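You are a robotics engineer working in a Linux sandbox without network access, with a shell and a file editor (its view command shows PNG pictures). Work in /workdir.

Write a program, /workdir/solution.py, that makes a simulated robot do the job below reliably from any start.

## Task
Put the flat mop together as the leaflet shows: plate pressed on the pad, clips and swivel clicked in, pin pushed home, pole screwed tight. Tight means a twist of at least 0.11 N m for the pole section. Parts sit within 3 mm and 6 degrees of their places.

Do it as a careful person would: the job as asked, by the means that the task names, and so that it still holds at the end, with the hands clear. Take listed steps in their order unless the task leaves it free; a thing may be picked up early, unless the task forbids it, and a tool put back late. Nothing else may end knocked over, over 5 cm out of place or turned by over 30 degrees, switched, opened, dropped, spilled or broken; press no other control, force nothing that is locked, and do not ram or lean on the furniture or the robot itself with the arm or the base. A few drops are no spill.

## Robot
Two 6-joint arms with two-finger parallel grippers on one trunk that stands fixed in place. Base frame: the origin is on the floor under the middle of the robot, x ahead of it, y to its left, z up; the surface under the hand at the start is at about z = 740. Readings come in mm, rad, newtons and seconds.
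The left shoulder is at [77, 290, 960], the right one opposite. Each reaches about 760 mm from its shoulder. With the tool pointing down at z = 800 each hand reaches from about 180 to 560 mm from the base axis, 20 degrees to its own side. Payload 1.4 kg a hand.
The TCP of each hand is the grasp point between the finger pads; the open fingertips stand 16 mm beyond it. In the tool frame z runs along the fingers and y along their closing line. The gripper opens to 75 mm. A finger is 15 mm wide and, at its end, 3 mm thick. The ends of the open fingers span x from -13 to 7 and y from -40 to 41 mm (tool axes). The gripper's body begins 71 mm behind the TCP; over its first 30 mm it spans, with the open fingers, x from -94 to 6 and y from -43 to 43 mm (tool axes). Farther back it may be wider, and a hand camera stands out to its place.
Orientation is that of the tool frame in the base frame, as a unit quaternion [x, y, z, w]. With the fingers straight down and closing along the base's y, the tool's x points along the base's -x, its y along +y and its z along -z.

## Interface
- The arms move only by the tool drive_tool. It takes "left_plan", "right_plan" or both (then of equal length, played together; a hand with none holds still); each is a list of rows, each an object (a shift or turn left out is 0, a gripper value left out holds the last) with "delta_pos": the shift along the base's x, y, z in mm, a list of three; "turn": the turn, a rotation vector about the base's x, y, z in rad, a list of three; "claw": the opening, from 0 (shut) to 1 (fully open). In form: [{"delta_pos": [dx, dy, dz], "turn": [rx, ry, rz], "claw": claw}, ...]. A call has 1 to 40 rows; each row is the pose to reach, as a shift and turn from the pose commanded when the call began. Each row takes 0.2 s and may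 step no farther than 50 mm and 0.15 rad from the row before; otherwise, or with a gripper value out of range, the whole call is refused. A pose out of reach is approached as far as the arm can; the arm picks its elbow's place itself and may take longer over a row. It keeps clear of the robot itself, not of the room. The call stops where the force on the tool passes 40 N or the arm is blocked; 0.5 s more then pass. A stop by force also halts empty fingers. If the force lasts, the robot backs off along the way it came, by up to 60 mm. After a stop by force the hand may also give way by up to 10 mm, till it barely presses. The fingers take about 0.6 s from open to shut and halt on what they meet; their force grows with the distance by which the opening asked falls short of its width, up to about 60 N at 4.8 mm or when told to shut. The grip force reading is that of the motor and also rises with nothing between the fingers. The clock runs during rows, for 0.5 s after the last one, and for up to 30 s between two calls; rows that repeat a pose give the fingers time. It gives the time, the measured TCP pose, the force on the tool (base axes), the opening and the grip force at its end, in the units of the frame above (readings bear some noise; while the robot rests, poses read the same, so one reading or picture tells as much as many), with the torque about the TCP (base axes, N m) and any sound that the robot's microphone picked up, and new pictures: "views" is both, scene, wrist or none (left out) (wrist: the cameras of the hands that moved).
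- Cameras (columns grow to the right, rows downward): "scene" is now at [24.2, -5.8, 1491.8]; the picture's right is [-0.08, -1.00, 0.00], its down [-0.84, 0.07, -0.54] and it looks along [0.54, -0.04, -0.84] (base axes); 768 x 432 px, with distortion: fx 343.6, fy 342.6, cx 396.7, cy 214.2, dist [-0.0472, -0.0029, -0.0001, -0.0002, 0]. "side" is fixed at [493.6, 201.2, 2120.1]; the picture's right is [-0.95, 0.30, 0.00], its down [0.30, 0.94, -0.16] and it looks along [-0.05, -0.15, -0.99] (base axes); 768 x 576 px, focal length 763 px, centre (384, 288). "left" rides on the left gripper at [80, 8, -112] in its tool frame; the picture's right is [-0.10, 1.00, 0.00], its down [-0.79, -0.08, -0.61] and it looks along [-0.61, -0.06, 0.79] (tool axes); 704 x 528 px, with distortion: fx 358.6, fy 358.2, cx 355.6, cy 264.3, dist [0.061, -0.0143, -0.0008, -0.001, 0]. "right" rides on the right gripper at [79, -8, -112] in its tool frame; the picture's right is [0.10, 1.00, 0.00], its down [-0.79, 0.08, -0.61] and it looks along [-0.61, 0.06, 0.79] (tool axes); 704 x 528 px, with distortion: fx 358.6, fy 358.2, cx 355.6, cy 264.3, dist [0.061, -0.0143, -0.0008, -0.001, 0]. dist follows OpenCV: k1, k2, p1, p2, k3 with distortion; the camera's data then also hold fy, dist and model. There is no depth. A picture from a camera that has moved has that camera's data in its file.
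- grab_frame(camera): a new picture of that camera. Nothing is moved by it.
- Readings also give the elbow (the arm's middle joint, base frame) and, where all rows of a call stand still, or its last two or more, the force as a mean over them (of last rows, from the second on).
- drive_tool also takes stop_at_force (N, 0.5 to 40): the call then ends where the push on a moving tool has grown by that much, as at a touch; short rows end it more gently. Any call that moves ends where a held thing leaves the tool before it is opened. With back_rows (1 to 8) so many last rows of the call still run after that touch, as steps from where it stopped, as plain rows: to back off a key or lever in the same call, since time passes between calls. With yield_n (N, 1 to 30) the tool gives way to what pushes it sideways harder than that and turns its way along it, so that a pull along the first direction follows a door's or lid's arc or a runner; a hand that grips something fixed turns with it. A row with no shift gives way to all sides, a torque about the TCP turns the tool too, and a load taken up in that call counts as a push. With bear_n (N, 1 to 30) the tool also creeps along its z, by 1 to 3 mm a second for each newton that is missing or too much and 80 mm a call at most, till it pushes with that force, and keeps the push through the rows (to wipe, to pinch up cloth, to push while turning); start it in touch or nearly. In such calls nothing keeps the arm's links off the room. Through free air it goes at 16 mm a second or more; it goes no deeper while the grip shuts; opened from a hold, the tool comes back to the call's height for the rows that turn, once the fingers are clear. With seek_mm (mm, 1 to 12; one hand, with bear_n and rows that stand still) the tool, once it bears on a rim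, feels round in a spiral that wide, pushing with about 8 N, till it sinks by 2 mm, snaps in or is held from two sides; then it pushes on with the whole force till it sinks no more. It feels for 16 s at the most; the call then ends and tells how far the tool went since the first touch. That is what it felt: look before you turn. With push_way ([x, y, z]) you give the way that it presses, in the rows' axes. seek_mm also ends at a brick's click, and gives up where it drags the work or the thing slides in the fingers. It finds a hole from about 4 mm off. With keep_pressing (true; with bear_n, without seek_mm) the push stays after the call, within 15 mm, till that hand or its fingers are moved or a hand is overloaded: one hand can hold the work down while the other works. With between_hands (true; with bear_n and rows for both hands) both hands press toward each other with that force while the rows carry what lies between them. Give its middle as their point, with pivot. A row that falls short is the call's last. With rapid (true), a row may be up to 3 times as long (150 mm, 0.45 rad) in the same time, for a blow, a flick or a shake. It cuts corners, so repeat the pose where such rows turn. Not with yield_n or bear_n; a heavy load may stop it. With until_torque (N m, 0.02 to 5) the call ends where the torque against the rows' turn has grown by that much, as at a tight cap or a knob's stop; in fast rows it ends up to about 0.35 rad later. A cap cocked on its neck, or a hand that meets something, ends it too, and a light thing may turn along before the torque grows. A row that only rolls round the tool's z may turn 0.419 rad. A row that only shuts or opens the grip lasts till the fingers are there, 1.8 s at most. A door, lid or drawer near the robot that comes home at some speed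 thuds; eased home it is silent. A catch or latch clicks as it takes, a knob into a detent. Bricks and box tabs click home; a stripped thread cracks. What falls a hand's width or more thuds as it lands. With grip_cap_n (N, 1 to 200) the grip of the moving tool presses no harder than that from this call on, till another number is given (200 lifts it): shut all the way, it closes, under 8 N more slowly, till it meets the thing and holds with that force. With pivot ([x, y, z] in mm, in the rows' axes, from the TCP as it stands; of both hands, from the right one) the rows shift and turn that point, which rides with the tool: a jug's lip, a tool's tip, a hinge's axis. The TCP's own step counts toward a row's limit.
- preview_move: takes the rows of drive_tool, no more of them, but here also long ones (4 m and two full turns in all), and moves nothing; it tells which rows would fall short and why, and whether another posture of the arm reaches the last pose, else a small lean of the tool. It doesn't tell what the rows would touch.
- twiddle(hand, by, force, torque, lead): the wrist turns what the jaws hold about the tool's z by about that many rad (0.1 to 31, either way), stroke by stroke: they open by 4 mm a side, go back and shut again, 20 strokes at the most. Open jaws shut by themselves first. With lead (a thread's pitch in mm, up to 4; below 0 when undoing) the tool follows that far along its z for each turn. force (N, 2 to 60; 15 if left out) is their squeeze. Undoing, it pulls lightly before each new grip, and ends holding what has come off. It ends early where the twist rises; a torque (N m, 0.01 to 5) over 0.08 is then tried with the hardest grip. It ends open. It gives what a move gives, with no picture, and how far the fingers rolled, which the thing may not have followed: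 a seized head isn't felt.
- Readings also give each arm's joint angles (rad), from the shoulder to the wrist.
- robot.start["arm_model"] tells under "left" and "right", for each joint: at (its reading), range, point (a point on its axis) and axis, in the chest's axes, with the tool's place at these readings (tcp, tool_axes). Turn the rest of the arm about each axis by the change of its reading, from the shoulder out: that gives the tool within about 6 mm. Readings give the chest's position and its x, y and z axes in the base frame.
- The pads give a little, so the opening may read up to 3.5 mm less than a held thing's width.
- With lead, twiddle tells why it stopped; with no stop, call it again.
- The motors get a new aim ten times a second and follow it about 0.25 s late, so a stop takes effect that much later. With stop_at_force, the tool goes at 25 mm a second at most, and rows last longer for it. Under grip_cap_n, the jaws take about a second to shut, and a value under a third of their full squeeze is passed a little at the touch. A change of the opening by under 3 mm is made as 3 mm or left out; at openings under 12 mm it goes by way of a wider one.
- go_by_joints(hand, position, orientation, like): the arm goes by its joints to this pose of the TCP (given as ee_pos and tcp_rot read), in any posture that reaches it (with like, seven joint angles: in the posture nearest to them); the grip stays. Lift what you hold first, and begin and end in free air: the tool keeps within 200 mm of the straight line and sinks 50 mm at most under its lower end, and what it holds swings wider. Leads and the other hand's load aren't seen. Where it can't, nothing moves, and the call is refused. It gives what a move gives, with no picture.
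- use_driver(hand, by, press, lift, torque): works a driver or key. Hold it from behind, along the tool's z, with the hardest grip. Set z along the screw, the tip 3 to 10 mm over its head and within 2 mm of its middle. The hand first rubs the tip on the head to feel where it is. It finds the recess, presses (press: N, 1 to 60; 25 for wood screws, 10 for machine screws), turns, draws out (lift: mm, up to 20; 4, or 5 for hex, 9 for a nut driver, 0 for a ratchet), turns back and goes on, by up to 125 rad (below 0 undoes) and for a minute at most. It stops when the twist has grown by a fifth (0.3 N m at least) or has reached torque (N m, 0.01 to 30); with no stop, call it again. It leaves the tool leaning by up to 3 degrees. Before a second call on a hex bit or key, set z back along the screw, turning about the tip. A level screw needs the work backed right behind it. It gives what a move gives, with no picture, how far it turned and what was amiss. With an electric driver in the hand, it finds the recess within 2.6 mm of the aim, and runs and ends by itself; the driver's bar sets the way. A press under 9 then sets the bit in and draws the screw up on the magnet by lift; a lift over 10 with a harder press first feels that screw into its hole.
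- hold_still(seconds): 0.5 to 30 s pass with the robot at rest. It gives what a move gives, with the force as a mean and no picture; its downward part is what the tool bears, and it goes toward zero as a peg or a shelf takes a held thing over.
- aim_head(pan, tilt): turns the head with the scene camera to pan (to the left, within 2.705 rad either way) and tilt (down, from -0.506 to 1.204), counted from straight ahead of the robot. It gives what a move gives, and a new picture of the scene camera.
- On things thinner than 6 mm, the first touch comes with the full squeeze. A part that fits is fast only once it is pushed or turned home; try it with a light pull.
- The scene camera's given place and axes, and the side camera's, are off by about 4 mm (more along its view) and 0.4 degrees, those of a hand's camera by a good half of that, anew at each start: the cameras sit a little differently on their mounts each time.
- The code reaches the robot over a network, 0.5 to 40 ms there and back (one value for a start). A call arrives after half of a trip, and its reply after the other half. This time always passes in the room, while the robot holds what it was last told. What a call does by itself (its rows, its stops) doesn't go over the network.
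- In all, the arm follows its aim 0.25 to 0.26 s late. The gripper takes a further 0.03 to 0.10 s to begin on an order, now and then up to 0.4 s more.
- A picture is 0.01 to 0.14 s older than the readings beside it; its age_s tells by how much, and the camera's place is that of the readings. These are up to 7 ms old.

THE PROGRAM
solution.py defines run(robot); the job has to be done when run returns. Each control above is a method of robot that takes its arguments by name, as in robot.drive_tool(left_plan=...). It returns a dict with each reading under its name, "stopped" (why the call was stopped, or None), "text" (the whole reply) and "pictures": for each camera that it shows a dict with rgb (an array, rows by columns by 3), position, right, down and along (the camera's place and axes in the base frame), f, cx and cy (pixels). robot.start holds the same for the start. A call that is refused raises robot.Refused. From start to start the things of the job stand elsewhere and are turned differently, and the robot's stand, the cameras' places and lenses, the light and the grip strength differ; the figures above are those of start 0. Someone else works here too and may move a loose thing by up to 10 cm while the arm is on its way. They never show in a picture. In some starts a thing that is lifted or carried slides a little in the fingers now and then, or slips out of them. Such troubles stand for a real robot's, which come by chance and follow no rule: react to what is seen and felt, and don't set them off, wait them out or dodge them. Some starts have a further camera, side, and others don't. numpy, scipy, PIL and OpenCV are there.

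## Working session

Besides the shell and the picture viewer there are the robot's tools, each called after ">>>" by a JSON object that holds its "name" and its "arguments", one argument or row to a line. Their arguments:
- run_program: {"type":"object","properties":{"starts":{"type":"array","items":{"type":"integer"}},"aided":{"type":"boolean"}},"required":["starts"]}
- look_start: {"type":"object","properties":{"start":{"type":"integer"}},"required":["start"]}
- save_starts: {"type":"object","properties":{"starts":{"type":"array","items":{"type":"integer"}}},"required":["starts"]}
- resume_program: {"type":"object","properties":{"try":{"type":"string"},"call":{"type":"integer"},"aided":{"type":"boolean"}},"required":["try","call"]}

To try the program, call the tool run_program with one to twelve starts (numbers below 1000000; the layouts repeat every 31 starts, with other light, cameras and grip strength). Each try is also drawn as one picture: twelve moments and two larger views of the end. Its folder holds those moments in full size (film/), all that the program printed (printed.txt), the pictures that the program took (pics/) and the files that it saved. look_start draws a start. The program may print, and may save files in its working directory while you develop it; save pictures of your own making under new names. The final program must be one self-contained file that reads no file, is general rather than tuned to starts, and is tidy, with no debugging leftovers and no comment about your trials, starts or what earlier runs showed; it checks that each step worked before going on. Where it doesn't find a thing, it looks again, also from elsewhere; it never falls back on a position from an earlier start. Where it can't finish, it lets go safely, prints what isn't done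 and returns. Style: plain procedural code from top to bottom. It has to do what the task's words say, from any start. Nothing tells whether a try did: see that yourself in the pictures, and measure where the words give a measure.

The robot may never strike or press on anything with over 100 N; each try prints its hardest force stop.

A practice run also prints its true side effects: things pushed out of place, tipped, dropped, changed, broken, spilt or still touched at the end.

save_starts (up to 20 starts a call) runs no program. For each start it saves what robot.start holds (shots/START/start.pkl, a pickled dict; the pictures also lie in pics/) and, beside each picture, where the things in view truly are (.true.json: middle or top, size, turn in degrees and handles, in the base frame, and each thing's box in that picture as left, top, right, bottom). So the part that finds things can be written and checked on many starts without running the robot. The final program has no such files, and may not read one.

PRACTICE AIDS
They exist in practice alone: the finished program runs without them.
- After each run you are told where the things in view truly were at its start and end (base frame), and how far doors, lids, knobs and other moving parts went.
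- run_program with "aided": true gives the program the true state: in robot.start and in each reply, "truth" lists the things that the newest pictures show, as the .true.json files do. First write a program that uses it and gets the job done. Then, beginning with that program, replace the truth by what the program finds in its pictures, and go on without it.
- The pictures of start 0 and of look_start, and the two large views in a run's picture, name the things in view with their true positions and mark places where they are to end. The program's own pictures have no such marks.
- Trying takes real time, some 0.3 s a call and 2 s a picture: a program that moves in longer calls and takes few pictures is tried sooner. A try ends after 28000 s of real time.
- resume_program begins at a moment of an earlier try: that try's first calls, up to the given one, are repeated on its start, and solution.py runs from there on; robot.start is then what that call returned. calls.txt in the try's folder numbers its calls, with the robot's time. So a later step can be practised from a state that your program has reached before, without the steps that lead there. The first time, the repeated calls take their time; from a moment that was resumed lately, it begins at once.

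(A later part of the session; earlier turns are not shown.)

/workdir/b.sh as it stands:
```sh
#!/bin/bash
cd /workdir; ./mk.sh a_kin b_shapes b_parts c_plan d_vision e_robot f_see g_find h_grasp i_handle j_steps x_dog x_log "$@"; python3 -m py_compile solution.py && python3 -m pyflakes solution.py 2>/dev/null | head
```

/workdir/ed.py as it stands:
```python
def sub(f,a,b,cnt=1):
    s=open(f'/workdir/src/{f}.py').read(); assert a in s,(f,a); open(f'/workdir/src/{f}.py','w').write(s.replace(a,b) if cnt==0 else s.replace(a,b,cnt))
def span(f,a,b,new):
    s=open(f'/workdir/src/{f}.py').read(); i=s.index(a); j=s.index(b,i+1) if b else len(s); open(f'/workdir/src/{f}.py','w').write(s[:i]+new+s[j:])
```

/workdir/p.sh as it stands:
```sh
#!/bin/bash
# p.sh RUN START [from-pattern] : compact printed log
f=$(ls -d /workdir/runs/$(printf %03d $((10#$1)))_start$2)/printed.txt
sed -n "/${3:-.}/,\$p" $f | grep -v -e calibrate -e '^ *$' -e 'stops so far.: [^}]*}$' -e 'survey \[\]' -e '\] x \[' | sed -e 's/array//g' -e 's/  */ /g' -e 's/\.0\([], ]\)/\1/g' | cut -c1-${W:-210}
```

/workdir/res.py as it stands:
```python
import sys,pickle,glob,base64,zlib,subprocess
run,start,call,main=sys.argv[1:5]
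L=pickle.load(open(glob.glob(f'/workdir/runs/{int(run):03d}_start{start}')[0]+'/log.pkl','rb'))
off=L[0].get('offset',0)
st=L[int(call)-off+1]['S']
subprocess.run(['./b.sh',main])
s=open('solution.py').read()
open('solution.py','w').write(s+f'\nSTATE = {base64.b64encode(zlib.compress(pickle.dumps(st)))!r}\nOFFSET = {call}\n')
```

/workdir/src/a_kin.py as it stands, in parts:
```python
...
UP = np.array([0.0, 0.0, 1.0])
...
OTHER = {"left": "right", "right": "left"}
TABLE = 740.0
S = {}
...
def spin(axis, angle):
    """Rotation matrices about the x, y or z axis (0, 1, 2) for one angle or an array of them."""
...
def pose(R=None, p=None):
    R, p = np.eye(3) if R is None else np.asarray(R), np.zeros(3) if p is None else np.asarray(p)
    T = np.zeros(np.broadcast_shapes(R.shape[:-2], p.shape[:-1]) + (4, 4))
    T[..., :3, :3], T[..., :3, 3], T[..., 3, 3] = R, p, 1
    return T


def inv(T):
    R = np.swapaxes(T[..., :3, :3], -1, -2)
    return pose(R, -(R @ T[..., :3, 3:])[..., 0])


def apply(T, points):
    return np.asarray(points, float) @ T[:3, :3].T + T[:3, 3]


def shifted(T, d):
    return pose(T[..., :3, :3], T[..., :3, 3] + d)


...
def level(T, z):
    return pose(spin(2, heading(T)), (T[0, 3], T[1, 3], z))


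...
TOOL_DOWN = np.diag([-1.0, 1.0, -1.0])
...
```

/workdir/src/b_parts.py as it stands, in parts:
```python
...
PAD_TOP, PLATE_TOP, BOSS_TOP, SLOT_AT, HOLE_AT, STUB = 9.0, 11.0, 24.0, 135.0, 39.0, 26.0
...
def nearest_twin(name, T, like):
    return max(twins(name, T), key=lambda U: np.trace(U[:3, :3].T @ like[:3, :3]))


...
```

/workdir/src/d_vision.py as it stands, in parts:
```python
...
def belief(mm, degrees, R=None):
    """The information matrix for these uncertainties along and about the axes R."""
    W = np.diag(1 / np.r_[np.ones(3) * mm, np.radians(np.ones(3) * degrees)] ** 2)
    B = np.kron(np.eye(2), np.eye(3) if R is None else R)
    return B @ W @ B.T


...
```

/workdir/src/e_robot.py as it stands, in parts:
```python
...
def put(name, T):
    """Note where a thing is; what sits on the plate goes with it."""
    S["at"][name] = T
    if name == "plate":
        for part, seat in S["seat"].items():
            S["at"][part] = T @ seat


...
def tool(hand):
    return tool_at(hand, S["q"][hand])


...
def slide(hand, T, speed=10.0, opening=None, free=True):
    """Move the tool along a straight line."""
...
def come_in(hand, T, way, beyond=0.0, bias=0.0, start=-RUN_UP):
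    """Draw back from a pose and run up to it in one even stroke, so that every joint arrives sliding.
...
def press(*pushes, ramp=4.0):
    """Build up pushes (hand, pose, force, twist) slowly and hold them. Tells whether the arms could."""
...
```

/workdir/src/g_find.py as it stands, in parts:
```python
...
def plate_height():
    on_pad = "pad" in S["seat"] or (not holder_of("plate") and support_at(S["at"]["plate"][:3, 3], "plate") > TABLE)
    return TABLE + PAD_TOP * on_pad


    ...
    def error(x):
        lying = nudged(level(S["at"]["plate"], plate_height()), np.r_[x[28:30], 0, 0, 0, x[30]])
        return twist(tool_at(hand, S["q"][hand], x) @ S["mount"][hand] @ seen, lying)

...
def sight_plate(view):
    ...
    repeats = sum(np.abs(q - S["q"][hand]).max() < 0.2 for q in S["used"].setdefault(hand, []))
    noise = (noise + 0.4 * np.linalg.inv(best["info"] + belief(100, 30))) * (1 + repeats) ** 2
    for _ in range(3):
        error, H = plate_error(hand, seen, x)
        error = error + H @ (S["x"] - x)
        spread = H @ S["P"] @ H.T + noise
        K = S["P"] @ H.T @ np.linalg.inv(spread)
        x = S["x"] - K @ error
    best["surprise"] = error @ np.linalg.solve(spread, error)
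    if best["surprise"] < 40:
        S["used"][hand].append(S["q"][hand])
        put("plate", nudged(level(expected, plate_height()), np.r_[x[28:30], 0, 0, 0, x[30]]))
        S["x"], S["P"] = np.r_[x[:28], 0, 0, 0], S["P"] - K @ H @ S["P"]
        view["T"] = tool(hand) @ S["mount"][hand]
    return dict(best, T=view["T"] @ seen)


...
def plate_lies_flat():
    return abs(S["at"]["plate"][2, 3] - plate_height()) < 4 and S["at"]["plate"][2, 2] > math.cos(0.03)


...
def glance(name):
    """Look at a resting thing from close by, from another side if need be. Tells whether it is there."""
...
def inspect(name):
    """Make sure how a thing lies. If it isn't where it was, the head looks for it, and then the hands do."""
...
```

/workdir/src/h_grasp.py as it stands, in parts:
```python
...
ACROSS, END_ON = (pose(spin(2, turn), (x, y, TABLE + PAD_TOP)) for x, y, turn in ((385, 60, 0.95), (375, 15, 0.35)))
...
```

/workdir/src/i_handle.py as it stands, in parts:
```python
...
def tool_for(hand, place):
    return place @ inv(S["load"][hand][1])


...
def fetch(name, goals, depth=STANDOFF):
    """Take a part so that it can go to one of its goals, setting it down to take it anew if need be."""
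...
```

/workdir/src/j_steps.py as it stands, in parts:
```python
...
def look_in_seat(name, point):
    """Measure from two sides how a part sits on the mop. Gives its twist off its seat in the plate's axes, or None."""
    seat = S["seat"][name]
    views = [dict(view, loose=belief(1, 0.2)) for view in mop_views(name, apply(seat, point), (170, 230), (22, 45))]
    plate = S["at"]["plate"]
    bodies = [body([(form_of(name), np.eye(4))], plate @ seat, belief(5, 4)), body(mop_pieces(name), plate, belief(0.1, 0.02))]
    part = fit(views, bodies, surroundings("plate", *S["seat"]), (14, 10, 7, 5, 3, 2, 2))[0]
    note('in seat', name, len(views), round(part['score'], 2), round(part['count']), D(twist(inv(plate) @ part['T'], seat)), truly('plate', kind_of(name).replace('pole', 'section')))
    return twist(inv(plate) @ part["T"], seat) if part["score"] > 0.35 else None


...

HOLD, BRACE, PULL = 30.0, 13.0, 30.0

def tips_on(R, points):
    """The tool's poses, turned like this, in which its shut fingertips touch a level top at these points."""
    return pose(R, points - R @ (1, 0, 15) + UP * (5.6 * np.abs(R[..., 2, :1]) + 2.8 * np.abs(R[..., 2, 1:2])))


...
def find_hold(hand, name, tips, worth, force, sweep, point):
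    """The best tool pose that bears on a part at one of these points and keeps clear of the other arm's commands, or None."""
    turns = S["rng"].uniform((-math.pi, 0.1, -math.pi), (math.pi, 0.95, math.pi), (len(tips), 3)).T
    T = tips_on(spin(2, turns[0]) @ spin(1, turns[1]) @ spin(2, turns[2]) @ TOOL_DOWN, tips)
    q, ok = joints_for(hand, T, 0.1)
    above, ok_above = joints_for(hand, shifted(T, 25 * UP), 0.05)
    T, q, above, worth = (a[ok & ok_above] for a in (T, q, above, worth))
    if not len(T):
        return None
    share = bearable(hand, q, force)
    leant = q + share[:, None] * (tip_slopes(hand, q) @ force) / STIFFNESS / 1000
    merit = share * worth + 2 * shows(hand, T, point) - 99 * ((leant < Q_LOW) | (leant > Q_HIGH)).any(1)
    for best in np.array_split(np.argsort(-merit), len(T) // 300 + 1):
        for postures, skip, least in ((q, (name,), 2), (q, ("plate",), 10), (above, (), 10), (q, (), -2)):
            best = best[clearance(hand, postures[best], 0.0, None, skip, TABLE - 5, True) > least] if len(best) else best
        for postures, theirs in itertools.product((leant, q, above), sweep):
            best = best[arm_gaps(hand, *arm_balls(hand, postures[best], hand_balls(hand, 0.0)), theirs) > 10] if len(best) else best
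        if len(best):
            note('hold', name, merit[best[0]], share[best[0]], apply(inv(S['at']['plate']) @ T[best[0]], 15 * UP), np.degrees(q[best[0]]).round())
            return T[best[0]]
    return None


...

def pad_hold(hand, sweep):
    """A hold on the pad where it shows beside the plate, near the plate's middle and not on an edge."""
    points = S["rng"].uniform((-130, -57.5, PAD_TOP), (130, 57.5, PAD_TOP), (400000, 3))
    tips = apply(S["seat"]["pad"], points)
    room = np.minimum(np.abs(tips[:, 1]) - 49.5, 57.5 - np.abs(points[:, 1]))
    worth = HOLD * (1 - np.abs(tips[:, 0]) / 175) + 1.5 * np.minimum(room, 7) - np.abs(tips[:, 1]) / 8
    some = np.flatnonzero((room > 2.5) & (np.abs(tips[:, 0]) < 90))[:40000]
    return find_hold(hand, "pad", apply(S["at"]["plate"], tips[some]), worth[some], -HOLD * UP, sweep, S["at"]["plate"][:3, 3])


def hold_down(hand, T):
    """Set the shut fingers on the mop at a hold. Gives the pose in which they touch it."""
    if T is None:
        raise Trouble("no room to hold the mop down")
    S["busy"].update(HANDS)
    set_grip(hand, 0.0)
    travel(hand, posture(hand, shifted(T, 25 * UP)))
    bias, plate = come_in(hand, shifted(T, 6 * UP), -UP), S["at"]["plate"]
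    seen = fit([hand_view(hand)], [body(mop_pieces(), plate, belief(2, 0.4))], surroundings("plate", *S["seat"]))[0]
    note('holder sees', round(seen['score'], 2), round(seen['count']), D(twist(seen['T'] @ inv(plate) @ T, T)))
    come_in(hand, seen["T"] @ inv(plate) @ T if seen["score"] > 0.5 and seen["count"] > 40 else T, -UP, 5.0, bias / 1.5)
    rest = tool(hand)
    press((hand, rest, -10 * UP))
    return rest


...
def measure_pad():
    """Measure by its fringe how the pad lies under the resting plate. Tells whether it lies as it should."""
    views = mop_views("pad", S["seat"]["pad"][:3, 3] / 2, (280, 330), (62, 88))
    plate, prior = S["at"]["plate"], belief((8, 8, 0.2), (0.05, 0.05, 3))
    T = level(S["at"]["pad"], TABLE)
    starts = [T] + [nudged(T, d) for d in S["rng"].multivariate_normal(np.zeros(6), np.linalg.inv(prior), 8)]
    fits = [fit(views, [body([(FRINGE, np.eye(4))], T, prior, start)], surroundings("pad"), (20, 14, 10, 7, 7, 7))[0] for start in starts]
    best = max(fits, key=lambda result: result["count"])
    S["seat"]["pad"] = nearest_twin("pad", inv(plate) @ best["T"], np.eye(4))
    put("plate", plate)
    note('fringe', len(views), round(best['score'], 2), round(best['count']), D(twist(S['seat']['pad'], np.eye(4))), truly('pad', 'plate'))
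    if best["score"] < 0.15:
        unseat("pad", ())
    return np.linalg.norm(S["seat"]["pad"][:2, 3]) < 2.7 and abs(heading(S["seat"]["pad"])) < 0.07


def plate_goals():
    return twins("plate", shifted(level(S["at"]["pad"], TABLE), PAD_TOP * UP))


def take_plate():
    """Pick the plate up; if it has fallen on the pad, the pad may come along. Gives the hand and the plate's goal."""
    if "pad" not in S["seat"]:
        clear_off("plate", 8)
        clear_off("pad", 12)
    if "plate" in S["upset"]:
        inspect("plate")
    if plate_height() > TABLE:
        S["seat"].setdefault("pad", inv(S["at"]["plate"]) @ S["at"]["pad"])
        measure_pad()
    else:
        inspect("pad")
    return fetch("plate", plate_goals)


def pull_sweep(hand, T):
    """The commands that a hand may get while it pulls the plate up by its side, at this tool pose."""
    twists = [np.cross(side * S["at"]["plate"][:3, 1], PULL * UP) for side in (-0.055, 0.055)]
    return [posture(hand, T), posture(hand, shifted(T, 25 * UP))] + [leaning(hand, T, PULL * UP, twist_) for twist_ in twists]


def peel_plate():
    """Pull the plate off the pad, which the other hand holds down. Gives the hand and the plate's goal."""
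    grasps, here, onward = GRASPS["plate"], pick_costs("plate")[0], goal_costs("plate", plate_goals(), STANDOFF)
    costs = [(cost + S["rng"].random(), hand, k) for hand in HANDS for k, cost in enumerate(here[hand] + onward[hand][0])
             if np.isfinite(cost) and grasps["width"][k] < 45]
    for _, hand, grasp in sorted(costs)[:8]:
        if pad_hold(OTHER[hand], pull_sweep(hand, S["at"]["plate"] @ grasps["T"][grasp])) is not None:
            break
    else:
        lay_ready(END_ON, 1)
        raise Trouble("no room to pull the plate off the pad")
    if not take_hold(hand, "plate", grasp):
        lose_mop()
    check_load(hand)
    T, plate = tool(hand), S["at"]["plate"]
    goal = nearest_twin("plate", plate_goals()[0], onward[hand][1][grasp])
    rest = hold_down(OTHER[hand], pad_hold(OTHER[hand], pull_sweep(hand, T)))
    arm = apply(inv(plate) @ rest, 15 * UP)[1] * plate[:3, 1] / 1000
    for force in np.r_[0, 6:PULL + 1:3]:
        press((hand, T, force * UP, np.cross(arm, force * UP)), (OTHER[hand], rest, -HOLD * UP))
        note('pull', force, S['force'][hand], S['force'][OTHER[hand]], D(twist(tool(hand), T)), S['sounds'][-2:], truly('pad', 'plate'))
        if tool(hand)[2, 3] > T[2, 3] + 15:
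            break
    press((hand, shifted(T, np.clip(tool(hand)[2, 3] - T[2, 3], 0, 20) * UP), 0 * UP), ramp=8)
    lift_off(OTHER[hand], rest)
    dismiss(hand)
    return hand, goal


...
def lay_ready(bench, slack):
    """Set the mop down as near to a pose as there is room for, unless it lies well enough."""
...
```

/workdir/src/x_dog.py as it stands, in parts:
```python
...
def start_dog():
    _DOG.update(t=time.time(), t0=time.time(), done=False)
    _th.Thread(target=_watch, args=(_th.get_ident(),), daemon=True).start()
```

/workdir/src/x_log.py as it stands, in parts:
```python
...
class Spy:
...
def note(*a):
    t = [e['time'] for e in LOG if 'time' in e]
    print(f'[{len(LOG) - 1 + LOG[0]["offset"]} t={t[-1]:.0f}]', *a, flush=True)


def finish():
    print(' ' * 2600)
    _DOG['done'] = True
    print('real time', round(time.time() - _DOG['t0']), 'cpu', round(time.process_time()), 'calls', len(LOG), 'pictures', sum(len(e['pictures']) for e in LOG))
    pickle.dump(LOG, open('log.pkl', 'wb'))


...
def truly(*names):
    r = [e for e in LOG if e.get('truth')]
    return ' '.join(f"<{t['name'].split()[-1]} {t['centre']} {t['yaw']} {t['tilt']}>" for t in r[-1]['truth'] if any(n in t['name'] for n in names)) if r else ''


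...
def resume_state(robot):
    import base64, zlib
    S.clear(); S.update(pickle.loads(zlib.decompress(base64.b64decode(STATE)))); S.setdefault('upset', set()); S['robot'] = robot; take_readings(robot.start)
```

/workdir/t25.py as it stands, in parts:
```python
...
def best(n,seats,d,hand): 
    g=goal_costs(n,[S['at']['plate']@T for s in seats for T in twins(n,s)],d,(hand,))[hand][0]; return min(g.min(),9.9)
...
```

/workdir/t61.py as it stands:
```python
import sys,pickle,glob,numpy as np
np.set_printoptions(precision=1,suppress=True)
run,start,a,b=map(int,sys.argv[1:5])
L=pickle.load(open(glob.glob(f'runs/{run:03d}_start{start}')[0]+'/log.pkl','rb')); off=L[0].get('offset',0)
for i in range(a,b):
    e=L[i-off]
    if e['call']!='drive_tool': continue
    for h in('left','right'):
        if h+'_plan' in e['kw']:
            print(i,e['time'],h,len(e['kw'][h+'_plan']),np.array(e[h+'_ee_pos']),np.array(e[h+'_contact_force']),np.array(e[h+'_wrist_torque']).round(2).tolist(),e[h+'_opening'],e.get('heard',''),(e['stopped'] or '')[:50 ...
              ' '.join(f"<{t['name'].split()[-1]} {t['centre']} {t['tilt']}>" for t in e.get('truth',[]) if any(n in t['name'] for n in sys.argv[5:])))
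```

```bash
cd /workdir; python3 t61.py 39 1 125 146 pad plate | cut -c1-260 | head -40; W=200 ./p.sh 39 1 | awk -F'[[ ]' '$2>=131 && $2<150' | head
```

```text
127 259.4 right 18 [424.8 -88.1 765.9] [-1.4 -0.9  2.2] [0.0, 0.0, 0.02] 0.0   <pad [405.0, -28.0, 744.0] 0> <plate [374.0, 3.0, 761.0] 0>
129 261.6 right 8 [424.7 -89.6 762.9] [ 1.   0.3 11.4] [0.09, -0.03, 0.0] 0.0   <pad [405.0, -28.0, 744.0] 0> <plate [374.0, 3.0, 761.0] 0>
131 264.3 left 11 [377.8   2.1 779.8] [ 2.2 -1.5  1.8] [0.15, 0.33, 0.05] 40.4   <pad [405.0, -28.0, 744.0] 0> <plate [374.0, 3.0, 761.0] 0>
131 264.3 right 11 [423.  -90.7 758.2] [ 1.6 -0.3 25.1] [0.26, 0.16, 0.06] 0.0   <pad [405.0, -28.0, 744.0] 0> <plate [374.0, 3.0, 761.0] 0>
133 266.5 left 8 [398.2  -8.7 795.5] [-0.1  0.  -1.9] [-0.01, -0.01, -0.02] 40.4   <pad [405.0, -28.0, 744.0] 0> <plate [395.0, -9.0, 776.0] 6>
133 266.5 right 8 [423.  -90.7 758.3] [ 1.8 -0.5 26.2] [0.22, 0.15, 0.0] 0.0   <pad [405.0, -28.0, 744.0] 0> <plate [395.0, -9.0, 776.0] 6>
135 268.0 left 5 [378.9   4.7 792.4] [ 1.  -0.5 -1.5] [0.03, 0.0, -0.03] 40.4   <pad [405.0, -28.0, 744.0] 0> <plate [375.0, 6.0, 774.0] 1>
137 271.0 right 12 [421.3 -89.3 766.7] [ 1.1  0.1 -0.2] [-0.05, 0.12, 0.01] 0.0   <pad [401.0, -29.0, 745.0] 1> <plate [375.0, 6.0, 773.0] 1>
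139 272.5 right 5 [417.9 -92.5 789.1] [ 0.3  0.7 -3. ] [-0.03, 0.05, -0.02] 0.0   <pad [399.0, -34.0, 757.0] 12> <plate [375.0, 2.0, 774.0] 1>
140 278.4 right 26 [  78.7 -576.1 1131.6] [ 0.6  0.4 -1.3] [-0.02, 0.05, 0.01] 0.0   <pad [427.0, -323.0, 768.0] 10> <plate [374.0, 0.0, 776.0] 5>
141 286.6 left 38 [404.4 -29.1 809.6] [ 0.4 -1.  -1.4] [-0.01, 0.0, -0.02] 40.4   <pad [427.0, -323.0, 768.0] 10> <plate [405.0, -27.0, 792.0] 4>
143 291.1 left 17 [403.9 -28.  808.5] [-0.6  0.  -1.2] [0.0, 0.02, -0.02] 40.4   <pad [427.0, -323.0, 768.0] 10> <plate [406.0, -26.0, 792.0] 1>
145 297.3 right 27 [ 324.2 -216.   870.9] [-0.1  0.2  0.8] [-0.01, -0.01, -0.02] 75.2   <pad [427.0, -323.0, 768.0] 10> <plate [406.0, -26.0, 791.0] 1>
[131 t=264] pull 0 [ 2.2 -1.5 1.8] [ 1.6 -0.3 25.1] [ 0.47 -0.09 0.43 -0.15 -0.52 -0.05] ['thud'] <pad [405, -28, 744] -126 0> <plate [374, 3, 761] -124 0>
[133 t=266] pull 6 [-0.1 0. -1.9] [ 1.8 -0.5 26.2] [ 20.61 -10.66 16.28 -2.33 -5.88 -0.38] ['thud'] <pad [405, -28, 744] -126 0> <plate [395, -9, 776] -125 6>
[140 t=278] route 852 15 100 2
[142 t=287] load plate 0.81 121 [-1.69 0.43 0.46 -0.95 -4.86 0.04]
[144 t=291] load plate 0.83 124 [-0.04 0.03 -0.02 -0.04 -0.11 -0.05]
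[149 t=299] pad 3 0.93 0 0 [ 0.72 0.94 29.45 -0.51 0.54 0.02] <pad [427, -323, 768] -118 10> <plate [406, -26, 791] 54 1>
[149 t=299] hangs 0 0 [ 0. 0. 0. 0. 0. -0.]
[149 t=299] TROUBLE the pad isn't in its place
```

View /workdir/runs/039_start1/film.png

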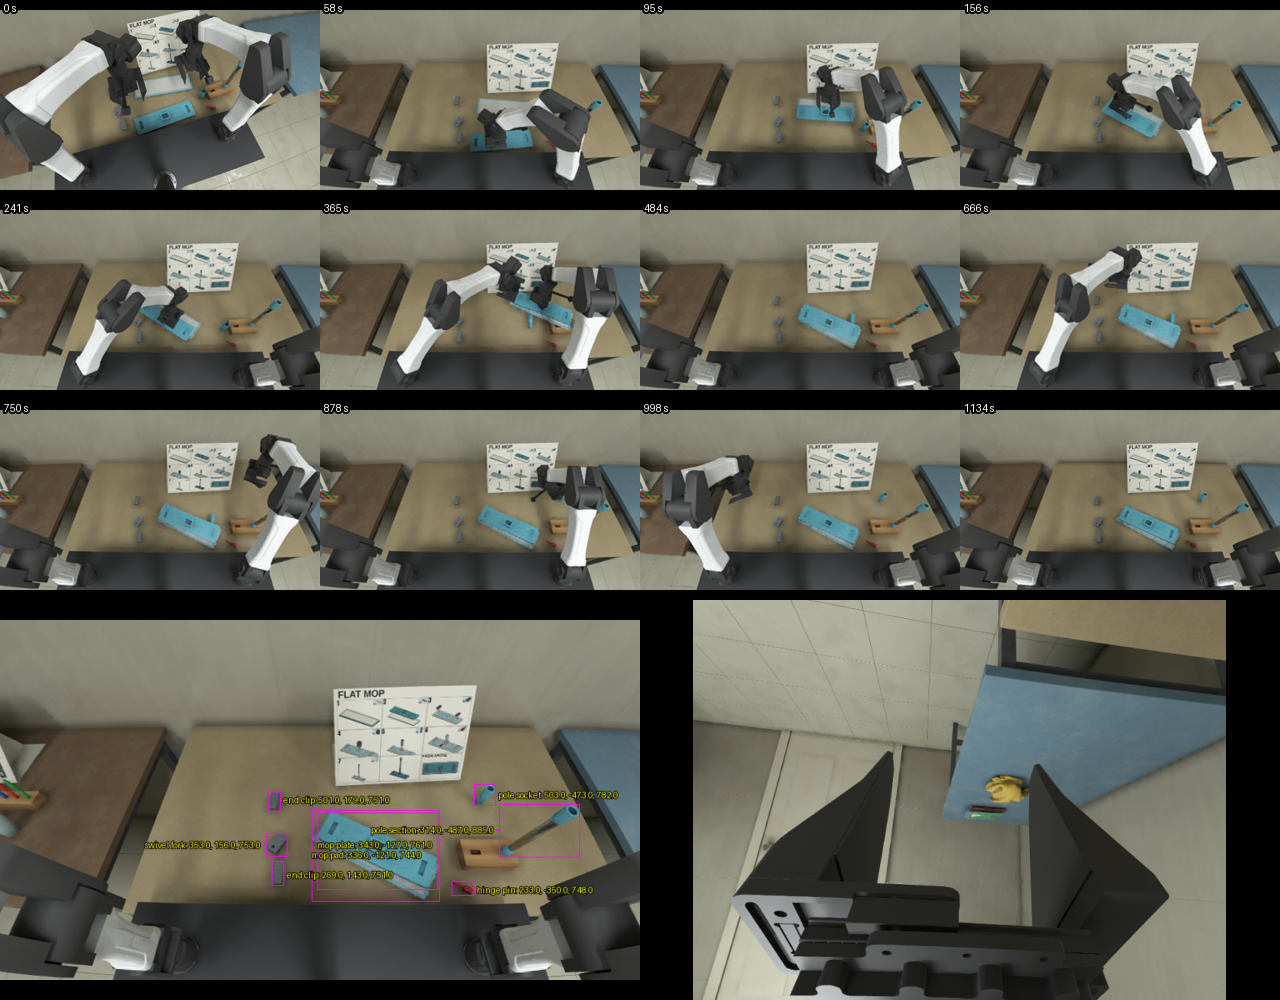

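```bash
cd /workdir; cat > e102.py <<'E'
from ed import *
span('j_steps','def pad_hold','def hold_down','''def pad_hold(hand, sweep):
    """A hold on the pad's border where it shows beside the plate, near the plate's middle."""
    points = S["rng"].uniform((-130, 52.5, PAD_TOP), (130, 54, PAD_TOP), (160000, 3))
    tips = apply(S["seat"]["pad"], points * (1, -1, 1) ** np.arange(len(points))[:, None])
    room = np.abs(tips[:, 1]) - 47.5
    worth = HOLD * (1 - np.abs(tips[:, 0]) / 175) + 1.5 * np.minimum(room, 9)
    some = np.flatnonzero((room > 4.5) & (np.abs(tips[:, 0]) < 90))[:40000]
    return find_hold(hand, "pad", apply(S["at"]["plate"], tips[some]), worth[some], -HOLD * UP, sweep, S["at"]["plate"][:3, 3])


''')
sub('j_steps','''    for force in np.r_[0, 6:PULL + 1:3]:
        press((hand, T, force * UP, np.cross(arm, force * UP)), (OTHER[hand], rest, -HOLD * UP))''','''    for force in np.arange(0, PULL + 1, 3):
        press((hand, T, force * UP, np.cross(arm, force * UP)), (OTHER[hand], rest, -min(HOLD, 10 + 1.5 * force) * UP))''')
sub('j_steps','T[2, 3] + 15:','T[2, 3] + 7:')
sub('j_steps','goal = nearest_twin("plate", plate_goals()[0], onward[hand][1][grasp])','goal = nearest_twin("plate", plate_goals()[0], plate)')
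E
PYTHONPATH=. python3 e102.py
cat > src/r2.py <<'E'


def run(robot):
    start_dog(); robot = Spy(robot)
    try:
        resume_state(robot)
        measure_pad()
        globals().update(dismiss=lambda hand: None)
        hand, goal = peel_plate()
        note('after', truly('pad', 'plate'))
        h = OTHER[hand]
        slide(h, shifted(tool(h), 10 * UP), free=False); note('after', truly('pad', 'plate'))
        # does the plate stick again at a light touch?
        T = tool(hand)
        for f in (0, 3, 8):
            come_in(hand, tool_for(hand, goal), -UP, 1.0)
            T = tool(hand)
            press((hand, T, -f * UP)); note('touch', f, S['force'][hand], truly('pad', 'plate'))
            press((hand, T, 0 * UP), ramp=8)
            slide(hand, shifted(T, 14 * UP), free=False); note('up', truly('pad', 'plate'))
    finally:
        finish()
E
python3 res.py 38 8 108 r2
```

```text
(no output)
```

>>> {"name": "resume_program", "arguments": {
  "try": "038_start8",
  "call": 108,
  "aided": true
}}

```text
start 8: the program ran to its end; ended at 270 s after 58 calls; force stops 0; side effects: fm plate is still touched; picture: runs/040_start8/film.png
truly, at the start (base frame, mm): mop pad middle [646.0, -30.0, 744.0], turned 104.0 degrees; mop plate middle [443.0, -7.0, 752.0], turned -77.0 degrees; pole socket middle [393.0, -232.0, 782.0], turned 35.0 degrees; hinge pin middle [484.0, -367.0, 748.0], turned -114.0 degrees; end clip middle [444.0, 261.0, 751.0], turned -10.0 degrees; end clip middle [408.0, 342.0, 751.0], turned 11.0 degrees; swivel fork middle [594.0, 200.0, 753.0], turned 61.0 degrees; pole section middle [609.0, -401.0, 885.0], turned -94.0 degrees; mop parts holder middle [612.0, -361.0, 758.0], turned -94.0 degrees
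truly, at the end (base frame, mm): mop pad middle [424.0, 20.0, 754.0], turned 55.0 degrees; mop plate middle [424.0, 18.0, 770.0], turned -124.0 degrees; pole socket middle [393.0, -232.0, 782.0], turned 35.0 degrees; hinge pin middle [484.0, -367.0, 748.0], turned -114.0 degrees; end clip middle [444.0, 261.0, 751.0], turned -10.0 degrees; end clip middle [408.0, 342.0, 751.0], turned 11.0 degrees; swivel fork middle [594.0, 200.0, 753.0], turned 61.0 degrees; pole section middle [609.0, -401.0, 885.0], turned -94.0 degrees; mop parts holder middle [612.0, -361.0, 758.0], turned -94.0 degrees; mop leaflet middle [860.0, -72.0, 873.0], turned -89.0 degrees
                                                                                                                                                                                                                                                                                                                                                                                                                                                                                                                                                                                                                                                                                                                                                                                                                                                                                                                                                                                                                                                                                                                                                                                                                                                                                                                                                                                                                                                                                                                                                                                                                                                                                                                                                                                                     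                                                                                                                                                                                                                                                                                                                                                                                                                                                                                                                                                                                                                                                                                                                                                       
real time 91 cpu 6 calls 59 pictures 6
```

```bash
cd /workdir; W=220 ./p.sh 40 8 | grep -v "stroke\|route\|adrift\|afresh" | head -50
```

```text
[112 t=204] fringe 2 0.59 226 [-5.08 -4.14 -9. -0. 0. 0.41] <pad [429, 16, 744] 55 0> <plate [429, 23, 761] -125 0>
[112 t=204] hold pad 30.134648465885327 1 [-89.28 -59. 1.58] [17. 48. 93. 30. 65. 35.]
[117 t=216] at grasp [ 0.04 0.4 0.81 0.22 -0.16 -0.12]
[119 t=217] load plate 0.77 120 [ 0.08 0.08 -0.37 -0.12 0.38 -0.02]
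[119 t=217] hold pad 30.124947463611978 0.9941213786167209 [-88.06 -58.96 2.39] [13. 62. 72. 52. 49. 7.]
[126 t=232] holder sees 0.87 191 [-0.2 2.73 -2.04 0.45 -0.22 0.4 ]
[132 t=240] pull 0 [-0.7 0.9 -2.8] [ 0.7 -1. 11.6] [0.09 0.16 0.33 0.11 0.13 0.11] [] <pad [429, 16, 745] 55 0> <plate [428, 23, 761] -125 0>
[134 t=242] pull 3 [-0.5 -0.1 -2.2] [-0.2 -0.5 15.6] [ 8.03 -6.73 11.24 -1.7 -1.55 0.09] [] <pad [429, 16, 744] 55 0> <plate [436, 16, 772] -125 2>
[140 t=247] after <pad [429, 17, 744] 55 0> <plate [428, 22, 772] -125 0>
[142 t=247] after <pad [429, 17, 744] 55 0> <plate [428, 22, 772] -125 0>
[146 t=252] touch 0 [ 0.1 -0.9 -1.8] <pad [429, 17, 744] 55 0> <plate [428, 16, 764] -124 1>
[150 t=255] up <pad [429, 17, 744] 55 0> <plate [428, 16, 775] -124 1>
[154 t=260] touch 3 [-1.7 1.3 0.7] <pad [429, 17, 744] 55 0> <plate [429, 15, 764] -124 1>
[158 t=262] up <pad [429, 17, 744] 55 0> <plate [424, 17, 771] -124 2>
[162 t=268] touch 8 [-1.9 0.8 4.9] <pad [428, 17, 745] 55 0> <plate [428, 15, 761] -124 0>
[166 t=270] up <pad [423, 20, 754] 55 1> <plate [424, 18, 770] -124 1>
real time 91 cpu 6 calls 59 pictures 6
```

```bash
cd /workdir; cat > e103.py <<'E'
from ed import *
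sub('j_steps','HOLD, BRACE, PULL = 30.0, 13.0, 30.0','HOLD, BRACE, PULL = 30.0, 13.0, 12.0')
sub('j_steps','np.arange(0, PULL + 1, 3)','range(0, 25, 3)')
sub('j_steps','''    T = tips_on(spin(2, turns[0]) @ spin(1, turns[1]) @ spin(2, turns[2]) @ TOOL_DOWN, tips)
''','''    R = spin(2, turns[0]) @ spin(1, turns[1]) @ spin(2, turns[2]) @ TOOL_DOWN
    T = tips_on(R, tips + np.einsum("nij,nj->ni", R, np.sign(R[:, 2]) * (5.6, 2.8, 0)) * (1, 1, 0))
''')
sub('j_steps','(-math.pi, 0.1, -math.pi), (math.pi, 0.95, math.pi)','(-math.pi, 0.25, -math.pi), (math.pi, 0.95, math.pi)')
sub('j_steps','(-130, 52.5, PAD_TOP), (130, 54, PAD_TOP)','(-130, 53, PAD_TOP), (130, 54.5, PAD_TOP)')
sub('j_steps','''    plate, prior = S["at"]["plate"], belief((8, 8, 0.2), (0.05, 0.05, 3))
    T = level(S["at"]["pad"], TABLE)
''','''    plate = S["at"]["plate"]
    T, prior = plate @ level(S["seat"]["pad"], -PAD_TOP), belief((8, 8, 0.2), (0.05, 0.05, 3), plate[:3, :3])
''')
span('j_steps','''    if plate_height() > TABLE:
        S["seat"].setdefault''','def pull_sweep','''    if plate_height() == TABLE and not glance("pad"):
        inspect("plate")
        if S["at"]["plate"][2, 3] > TABLE + 5:
            put("pad", S["at"]["plate"] @ pose(None, -PAD_TOP * UP))
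        else:
            inspect("pad")
    if plate_height() > TABLE:
        S["seat"].setdefault("pad", inv(S["at"]["plate"]) @ S["at"]["pad"])
        measure_pad()
        if not plate_lies_flat():
            lay_ready(ACROSS, 4)
    return fetch("plate", plate_goals)


''')
sub('g_find','''    best["surprise"] = error @ np.linalg.solve(spread, error)
''','''    best["surprise"] = error @ np.linalg.solve(spread, error) + 40 * (bool(S["done"]) and abs(error[2]) > 6.5)
''')
E
PYTHONPATH=. python3 e103.py; ./b.sh m1; cat src/x_dog.py
```

```text
# ---- development watchdog
import threading as _th, ctypes as _ct
_DOG = {'t': time.time(), 'in_call': False, 'n': 0, 't0': time.time(), 'limit': 3300}


class Watchdog(BaseException):
    pass


def _watch(ident):
    while not _DOG.get('done'):
        _th.Event().wait(2)
        if (not _DOG['in_call'] and time.time() - _DOG['t'] > 150) or time.time() - _DOG['t0'] > _DOG['limit']:
            _ct.pythonapi.PyThreadState_SetAsyncExc(_ct.c_ulong(ident), _ct.py_object(Watchdog))
            _DOG['t'] = time.time(); _DOG['t0'] += 60


def start_dog():
    _DOG.update(t=time.time(), t0=time.time(), done=False)
    _th.Thread(target=_watch, args=(_th.get_ident(),), daemon=True).start()
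```

>>> {"name": "run_program", "arguments": {
  "starts": [1,4,5,6,8,9,2,7,10,11,12,13],
  "aided": true
}}

```text
start 1: the program ran to its end; ended at 1122 s after 725 calls; force stops 0; side effects: none; picture: runs/041_start1/film.png
truly, at the start (base frame, mm): mop pad middle [452.0, -125.0, 744.0], turned -95.0 degrees; mop plate middle [252.0, -83.0, 752.0], turned -85.0 degrees; pole socket middle [311.0, -317.0, 782.0], turned 49.0 degrees; hinge pin middle [233.0, -350.0, 748.0], turned -29.0 degrees; end clip middle [269.0, 143.0, 751.0], turned 91.0 degrees; end clip middle [501.0, 179.0, 751.0], turned -94.0 degrees; swivel fork middle [353.0, 156.0, 753.0], turned -121.0 degrees; pole section middle [325.0, -470.0, 885.0], turned -87.0 degrees; mop parts holder middle [323.0, -430.0, 758.0], turned -87.0 degrees; mop leaflet middle [674.0, -219.0, 873.0], turned -87.0 degrees
truly, at the end (base frame, mm): mop pad middle [395.0, 41.0, 744.0], turned -167.0 degrees; mop plate middle [395.0, 42.0, 761.0], turned -167.0 degrees; pole socket middle [394.0, 42.0, 819.0], turned 12.0 degrees; hinge pin middle [396.0, 33.0, 791.0], turned 12.0 degrees; end clip middle [526.0, 73.0, 764.0], turned -166.0 degrees; end clip middle [263.0, 10.0, 764.0], turned -166.0 degrees; swivel fork middle [395.0, 42.0, 778.0], turned 14.0 degrees; pole section middle [394.0, 41.0, 968.0], turned 74.0 degrees
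                                                                                                                                                                                                                                                                                                                                                                                                                                                                                                                                                                                                                                                                                                                                                                                                                                                                                                                                                                                                                                                                                                                                                                                                                                                                                                                                                                                                                                                                                                                                                                                                                                                                                                                                                                                                                                                                                                                                                                                                                                                                                                                                                                                                                                                                                                                                                                                                                                                                                                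                                                      
real time 1501 cpu 60 calls 726 pictures 166

start 4: the program ran to its end; ended at 1239 s after 768 calls; force stops 0; side effects: none; picture: runs/041_start4/film.png
truly, at the start (base frame, mm): mop pad middle [432.0, 26.0, 744.0], turned 93.0 degrees; mop plate middle [265.0, 102.0, 752.0], turned -92.0 degrees; pole socket middle [292.0, -196.0, 782.0], turned 131.0 degrees; hinge pin middle [219.0, -156.0, 748.0], turned 55.0 degrees; end clip middle [315.0, 411.0, 751.0], turned 17.0 degrees; end clip middle [257.0, 358.0, 751.0], turned 179.0 degrees; swivel fork middle [467.0, 267.0, 753.0], turned 76.0 degrees; pole section middle [442.0, -287.0, 885.0], turned -83.0 degrees; mop parts holder middle [437.0, -247.0, 758.0], turned -83.0 degrees; mop leaflet middle [692.0, 16.0, 873.0], turned -89.0 degrees
truly, at the end (base frame, mm): mop pad middle [378.0, 23.0, 744.0], turned 17.0 degrees; mop plate middle [376.0, 23.0, 761.0], turned -163.0 degrees; pole socket middle [377.0, 23.0, 819.0], turned 15.0 degrees; hinge pin middle [379.0, 14.0, 791.0], turned 16.0 degrees; end clip middle [505.0, 62.0, 764.0], turned 17.0 degrees; end clip middle [247.0, -17.0, 764.0], turned 17.0 degrees; swivel fork middle [376.0, 23.0, 778.0], turned -163.0 degrees; pole section middle [377.0, 23.0, 968.0], turned 33.0 degrees
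                                                                                                                                                                                                                                                                                                                                                                                                                                                                                                                                                                                                                                                                                                                                                                                                                                                                                                                                                                                                                                                                                                                                                                                                                                                                                                                                                                                                                                                                                                                                                                                                                                                                                                                                                                                                                                                                                                                                                                                                                                                                                                                                                                                                                                                                                                                                                                                                                                                                                                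                                                      
real time 1691 cpu 75 calls 769 pictures 172

start 5: the program ran to its end; ended at 1154 s after 773 calls; force stops 0; side effects: none; picture: runs/041_start5/film.png
truly, at the start (base frame, mm): mop pad middle [503.0, 24.0, 744.0], turned -89.0 degrees; mop plate middle [364.0, 4.0, 752.0], turned -89.0 degrees; pole socket middle [501.0, 37.0, 791.0], turned -31.0 degrees; hinge pin middle [633.0, -11.0, 748.0], turned -35.0 degrees; end clip middle [573.0, 246.0, 751.0], turned -54.0 degrees; end clip middle [479.0, 292.0, 751.0], turned 91.0 degrees; swivel fork middle [363.0, 303.0, 753.0], turned -179.0 degrees; pole section middle [510.0, -315.0, 885.0], turned -75.0 degrees; mop parts holder middle [500.0, -276.0, 758.0], turned -75.0 degrees
truly, at the end (base frame, mm): mop pad middle [424.0, 28.0, 744.0], turned -160.0 degrees; mop plate middle [422.0, 29.0, 761.0], turned -160.0 degrees; pole socket middle [422.0, 29.0, 819.0], turned -162.0 degrees; hinge pin middle [426.0, 20.0, 791.0], turned 20.0 degrees; end clip middle [549.0, 75.0, 764.0], turned -160.0 degrees; end clip middle [296.0, -18.0, 764.0], turned 21.0 degrees; swivel fork middle [422.0, 29.0, 778.0], turned -160.0 degrees; pole section middle [422.0, 28.0, 968.0], turned 2.0 degrees
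                                                                                                                                                                                                                                                                                                                                                                                                                                                                                                                                                                                                                                                                                                                                                                                                                                                                                                                                                                                                                                                                                                                                                                                                                                                                                                                                                                                                                                                                                                                                                                                                                                                                                                                                                                                                                                                                                                                                                                                                                                                                                                                                                                                                                                                                                                                                                                                                                                                                                                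                                                      
real time 1541 cpu 65 calls 774 pictures 176

start 6: the program ran to its end; ended at 1143 s after 793 calls; force stops 0; side effects: none; picture: runs/041_start6/film.png
truly, at the start (base frame, mm): mop pad middle [510.0, -115.0, 744.0], turned -98.0 degrees; mop plate middle [314.0, -120.0, 752.0], turned -84.0 degrees; pole socket middle [464.0, -161.0, 791.0], turned 156.0 degrees; hinge pin middle [295.0, -503.0, 748.0], turned -147.0 degrees; end clip middle [343.0, 146.0, 751.0], turned 43.0 degrees; end clip middle [326.0, 300.0, 751.0], turned 62.0 degrees; swivel fork middle [486.0, 183.0, 753.0], turned -86.0 degrees; pole section middle [475.0, -440.0, 885.0], turned -53.0 degrees; mop parts holder middle [451.0, -408.0, 758.0], turned -53.0 degrees
truly, at the end (base frame, mm): mop pad middle [401.0, -4.0, 744.0], turned -159.0 degrees; mop plate middle [400.0, -3.0, 761.0], turned -159.0 degrees; pole socket middle [400.0, -3.0, 819.0], turned -161.0 degrees; hinge pin middle [403.0, -12.0, 791.0], turned 21.0 degrees; end clip middle [526.0, 45.0, 764.0], turned 20.0 degrees; end clip middle [274.0, -51.0, 764.0], turned 21.0 degrees; swivel fork middle [400.0, -3.0, 778.0], turned 21.0 degrees; pole section middle [400.0, -3.0, 968.0], turned 73.0 degrees
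                                                                                                                                                                                                                                                                                                                                                                                                                                                                                                                                                                                                                                                                                                                                                                                                                                                                                                                                                                                                                                                                                                                                                                                                                                                                                                                                                                                                                                                                                                                                                                                                                                                                                                                                                                                                                                                                                                                                                                                                                                                                                                                                                                                                                                                                                                                                                                                                                                                                                                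                                                      
real time 1537 cpu 56 calls 794 pictures 183

start 8: the program ran to its end; ended at 1183 s after 770 calls; force stops 0; side effects: none; picture: runs/041_start8/film.png
truly, at the start (base frame, mm): mop pad middle [646.0, -30.0, 744.0], turned 104.0 degrees; mop plate middle [443.0, -7.0, 752.0], turned -77.0 degrees; pole socket middle [393.0, -232.0, 782.0], turned 35.0 degrees; hinge pin middle [484.0, -367.0, 748.0], turned -114.0 degrees; end clip middle [444.0, 261.0, 751.0], turned -10.0 degrees; end clip middle [408.0, 342.0, 751.0], turned 11.0 degrees; swivel fork middle [594.0, 200.0, 753.0], turned 61.0 degrees; pole section middle [609.0, -401.0, 885.0], turned -94.0 degrees; mop parts holder middle [612.0, -361.0, 758.0], turned -94.0 degrees
truly, at the end (base frame, mm): mop pad middle [458.0, 23.0, 744.0], turned 29.0 degrees; mop plate middle [457.0, 23.0, 761.0], turned -151.0 degrees; pole socket middle [458.0, 22.0, 819.0], turned -153.0 degrees; hinge pin middle [462.0, 14.0, 791.0], turned 27.0 degrees; end clip middle [339.0, -43.0, 764.0], turned -151.0 degrees; end clip middle [576.0, 88.0, 764.0], turned 28.0 degrees; swivel fork middle [457.0, 23.0, 778.0], turned 28.0 degrees; pole section middle [458.0, 22.0, 968.0], turned 5.0 degrees
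                                                                                                                                                                                                                                                                                                                                                                                                                                                                                                                                                                                                                                                                                                                                                                                                                                                                                                                                                                                                                                                                                                                                                                                                                                                                                                                                                                                                                                                                                                                                                                                                                                                                                                                                                                                                                                                                                                                                                                                                                                                                                                                                                                                                                                                                                                                                                                                                                                                                                                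                                                      
real time 1576 cpu 72 calls 771 pictures 167

start 9: the program ran to its end; ended at 1157 s after 753 calls; force stops 0; side effects: none; picture: runs/041_start9/film.png
truly, at the start (base frame, mm): mop pad middle [522.0, 16.0, 744.0], turned 106.0 degrees; mop plate middle [304.0, 90.0, 752.0], turned -86.0 degrees; pole socket middle [432.0, -22.0, 782.0], turned -44.0 degrees; hinge pin middle [292.0, -197.0, 748.0], turned -81.0 degrees; end clip middle [430.0, 413.0, 751.0], turned 158.0 degrees; end clip middle [326.0, 311.0, 751.0], turned -71.0 degrees; swivel fork middle [575.0, 314.0, 753.0], turned -90.0 degrees; pole section middle [530.0, -352.0, 885.0], turned -93.0 degrees; mop parts holder middle [532.0, -312.0, 758.0], turned -93.0 degrees
truly, at the end (base frame, mm): mop pad middle [399.0, 72.0, 744.0], turned 19.0 degrees; mop plate middle [400.0, 72.0, 761.0], turned -160.0 degrees; pole socket middle [400.0, 72.0, 819.0], turned 20.0 degrees; hinge pin middle [403.0, 64.0, 791.0], turned -86.0 degrees; end clip middle [527.0, 118.0, 764.0], turned 19.0 degrees; end clip middle [273.0, 27.0, 764.0], turned -160.0 degrees; swivel fork middle [400.0, 72.0, 778.0], turned 20.0 degrees; pole section middle [400.0, 72.0, 968.0], turned 6.0 degrees
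                                                                                                                                                                                                                                                                                                                                                                                                                                                                                                                                                                                                                                                                                                                                                                                                                                                                                                                                                                                                                                                                                                                                                                                                                                                                                                                                                                                                                                                                                                                                                                                                                                                                                                                                                                                                                                                                                                                                                                                                                                                                                                                                                                                                                                                                                                                                                                                                                                                                                                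                                                      
real time 1491 cpu 61 calls 754 pictures 168

start 2: the program ran to its end; ended at 1161 s after 753 calls; force stops 0; side effects: none; picture: runs/041_start2/film.png
truly, at the start (base frame, mm): mop pad middle [504.0, 46.0, 744.0], turned 103.0 degrees; mop plate middle [335.0, -13.0, 752.0], turned -89.0 degrees; pole socket middle [453.0, -73.0, 782.0], turned -118.0 degrees; hinge pin middle [349.0, -328.0, 748.0], turned 83.0 degrees; end clip middle [303.0, 447.0, 751.0], turned 69.0 degrees; end clip middle [559.0, 294.0, 751.0], turned 131.0 degrees; swivel fork middle [436.0, 327.0, 753.0], turned 167.0 degrees; pole section middle [449.0, -341.0, 885.0], turned -117.0 degrees; mop parts holder middle [467.0, -305.0, 758.0], turned -117.0 degrees
truly, at the end (base frame, mm): mop pad middle [422.0, 5.0, 744.0], turned 19.0 degrees; mop plate middle [420.0, 6.0, 761.0], turned -161.0 degrees; pole socket middle [421.0, 6.0, 819.0], turned 18.0 degrees; hinge pin middle [423.0, -3.0, 791.0], turned 19.0 degrees; end clip middle [293.0, -38.0, 764.0], turned 19.0 degrees; end clip middle [548.0, 50.0, 764.0], turned 19.0 degrees; swivel fork middle [420.0, 6.0, 778.0], turned 19.0 degrees; pole section middle [421.0, 6.0, 968.0], turned 3.0 degrees
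                                                                                                                                                                                                                                                                                                                                                                                                                                                                                                                                                                                                                                                                                                                                                                                                                                                                                                                                                                                                                                                                                                                                                                                                                                                                                                                                                                                                                                                                                                                                                                                                                                                                                                                                                                                                                                                                                                                                                                                                                                                                                                                                                                                                                                                                                                                                                                                                                                                                                                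                                                      
real time 1533 cpu 65 calls 754 pictures 172

start 7: the program ran to its end; ended at 1295 s after 614 calls; force stops 0; side effects: none; picture: runs/041_start7/film.png
truly, at the start (base frame, mm): mop pad middle [523.0, 58.0, 744.0], turned -83.0 degrees; mop plate middle [334.0, 76.0, 752.0], turned -90.0 degrees; pole socket middle [617.0, -258.0, 782.0], turned 143.0 degrees; hinge pin middle [350.0, -240.0, 748.0], turned 124.0 degrees; end clip middle [348.0, 302.0, 751.0], turned -155.0 degrees; end clip middle [484.0, 413.0, 751.0], turned 116.0 degrees; swivel fork middle [462.0, 308.0, 753.0], turned -179.0 degrees; pole section middle [499.0, -265.0, 885.0], turned -68.0 degrees; mop parts holder middle [484.0, -228.0, 758.0], turned -68.0 degrees
truly, at the end (base frame, mm): mop pad middle [401.0, 55.0, 744.0], turned -126.0 degrees; mop plate middle [399.0, 55.0, 761.0], turned -126.0 degrees; pole socket middle [617.0, -258.0, 782.0], turned 143.0 degrees; hinge pin middle [350.0, -240.0, 748.0], turned 124.0 degrees; end clip middle [319.0, -54.0, 764.0], turned -126.0 degrees; end clip middle [478.0, 167.0, 771.0], turned 55.0 degrees; swivel fork middle [462.0, 308.0, 753.0], turned -179.0 degrees; pole section middle [499.0, -265.0, 885.0], turned -68.0 degrees
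                                                                                                                                                                                                                                                                                                                                                                                                                                                                                                                                                                                                                                                                                                                                                                                                                                                                                                                                                                                                                                                                                                                                                                                                                                                                                                                                                                                                                                                                                                                                                                                                                                                                                                                                                                                                                                                                                                                                                                                                                                                                                                                                                                                                                                                                                                                                                                                                                                                                                                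                                                     
real time 1265 cpu 109 calls 615 pictures 232

start 10: the program ran to its end; ended at 1132 s after 724 calls; force stops 0; side effects: none; picture: runs/041_start10/film.png
truly, at the start (base frame, mm): mop pad middle [534.0, 151.0, 744.0], turned -91.0 degrees; mop plate middle [352.0, -35.0, 752.0], turned 86.0 degrees; pole socket middle [623.0, -247.0, 782.0], turned -175.0 degrees; hinge pin middle [278.0, -290.0, 748.0], turned -144.0 degrees; end clip middle [306.0, 364.0, 751.0], turned 146.0 degrees; end clip middle [380.0, 285.0, 751.0], turned 131.0 degrees; swivel fork middle [504.0, 410.0, 753.0], turned 6.0 degrees; pole section middle [561.0, -235.0, 885.0], turned -72.0 degrees; mop parts holder middle [549.0, -196.0, 758.0], turned -72.0 degrees
truly, at the end (base frame, mm): mop pad middle [407.0, 20.0, 744.0], turned -163.0 degrees; mop plate middle [406.0, 19.0, 761.0], turned 17.0 degrees; pole socket middle [406.0, 19.0, 819.0], turned -165.0 degrees; hinge pin middle [409.0, 10.0, 791.0], turned 16.0 degrees; end clip middle [277.0, -20.0, 764.0], turned 17.0 degrees; end clip middle [536.0, 58.0, 764.0], turned 17.0 degrees; swivel fork middle [406.0, 19.0, 778.0], turned 17.0 degrees; pole section middle [406.0, 18.0, 968.0], turned 7.0 degrees
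                                                                                                                                                                                                                                                                                                                                                                                                                                                                                                                                                                                                                                                                                                                                                                                                                                                                                                                                                                                                                                                                                                                                                                                                                                                                                                                                                                                                                                                                                                                                                                                                                                                                                                                                                                                                                                                                                                                                                                                                                                                                                                                                                                                                                                                                                                                                                                                                                                                                                                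                                                      
real time 1434 cpu 54 calls 725 pictures 162

start 11: the program ran to its end; ended at 1298 s after 816 calls; force stops 0; side effects: none; picture: runs/041_start11/film.png
truly, at the start (base frame, mm): mop pad middle [394.0, -91.0, 744.0], turned -90.0 degrees; mop plate middle [243.0, -152.0, 752.0], turned -92.0 degrees; pole socket middle [352.0, -86.0, 791.0], turned 51.0 degrees; hinge pin middle [398.0, -549.0, 748.0], turned -13.0 degrees; end clip middle [271.0, 63.0, 751.0], turned -108.0 degrees; end clip middle [528.0, 52.0, 751.0], turned 128.0 degrees; swivel fork middle [397.0, 213.0, 753.0], turned 89.0 degrees; pole section middle [429.0, -450.0, 885.0], turned -80.0 degrees; mop parts holder middle [422.0, -411.0, 758.0], turned -80.0 degrees; mop leaflet middle [647.0, -229.0, 873.0], turned -89.0 degrees
truly, at the end (base frame, mm): mop pad middle [395.0, 37.0, 744.0], turned 180.0 degrees; mop plate middle [395.0, 38.0, 761.0], turned 180.0 degrees; pole socket middle [395.0, 38.0, 819.0], turned -2.0 degrees; hinge pin middle [395.0, 29.0, 791.0], turned -1.0 degrees; end clip middle [260.0, 39.0, 764.0], turned 180.0 degrees; end clip middle [530.0, 37.0, 764.0], turned 180.0 degrees; swivel fork middle [395.0, 38.0, 778.0], turned 0.0 degrees; pole section middle [395.0, 38.0, 968.0], turned 38.0 degrees
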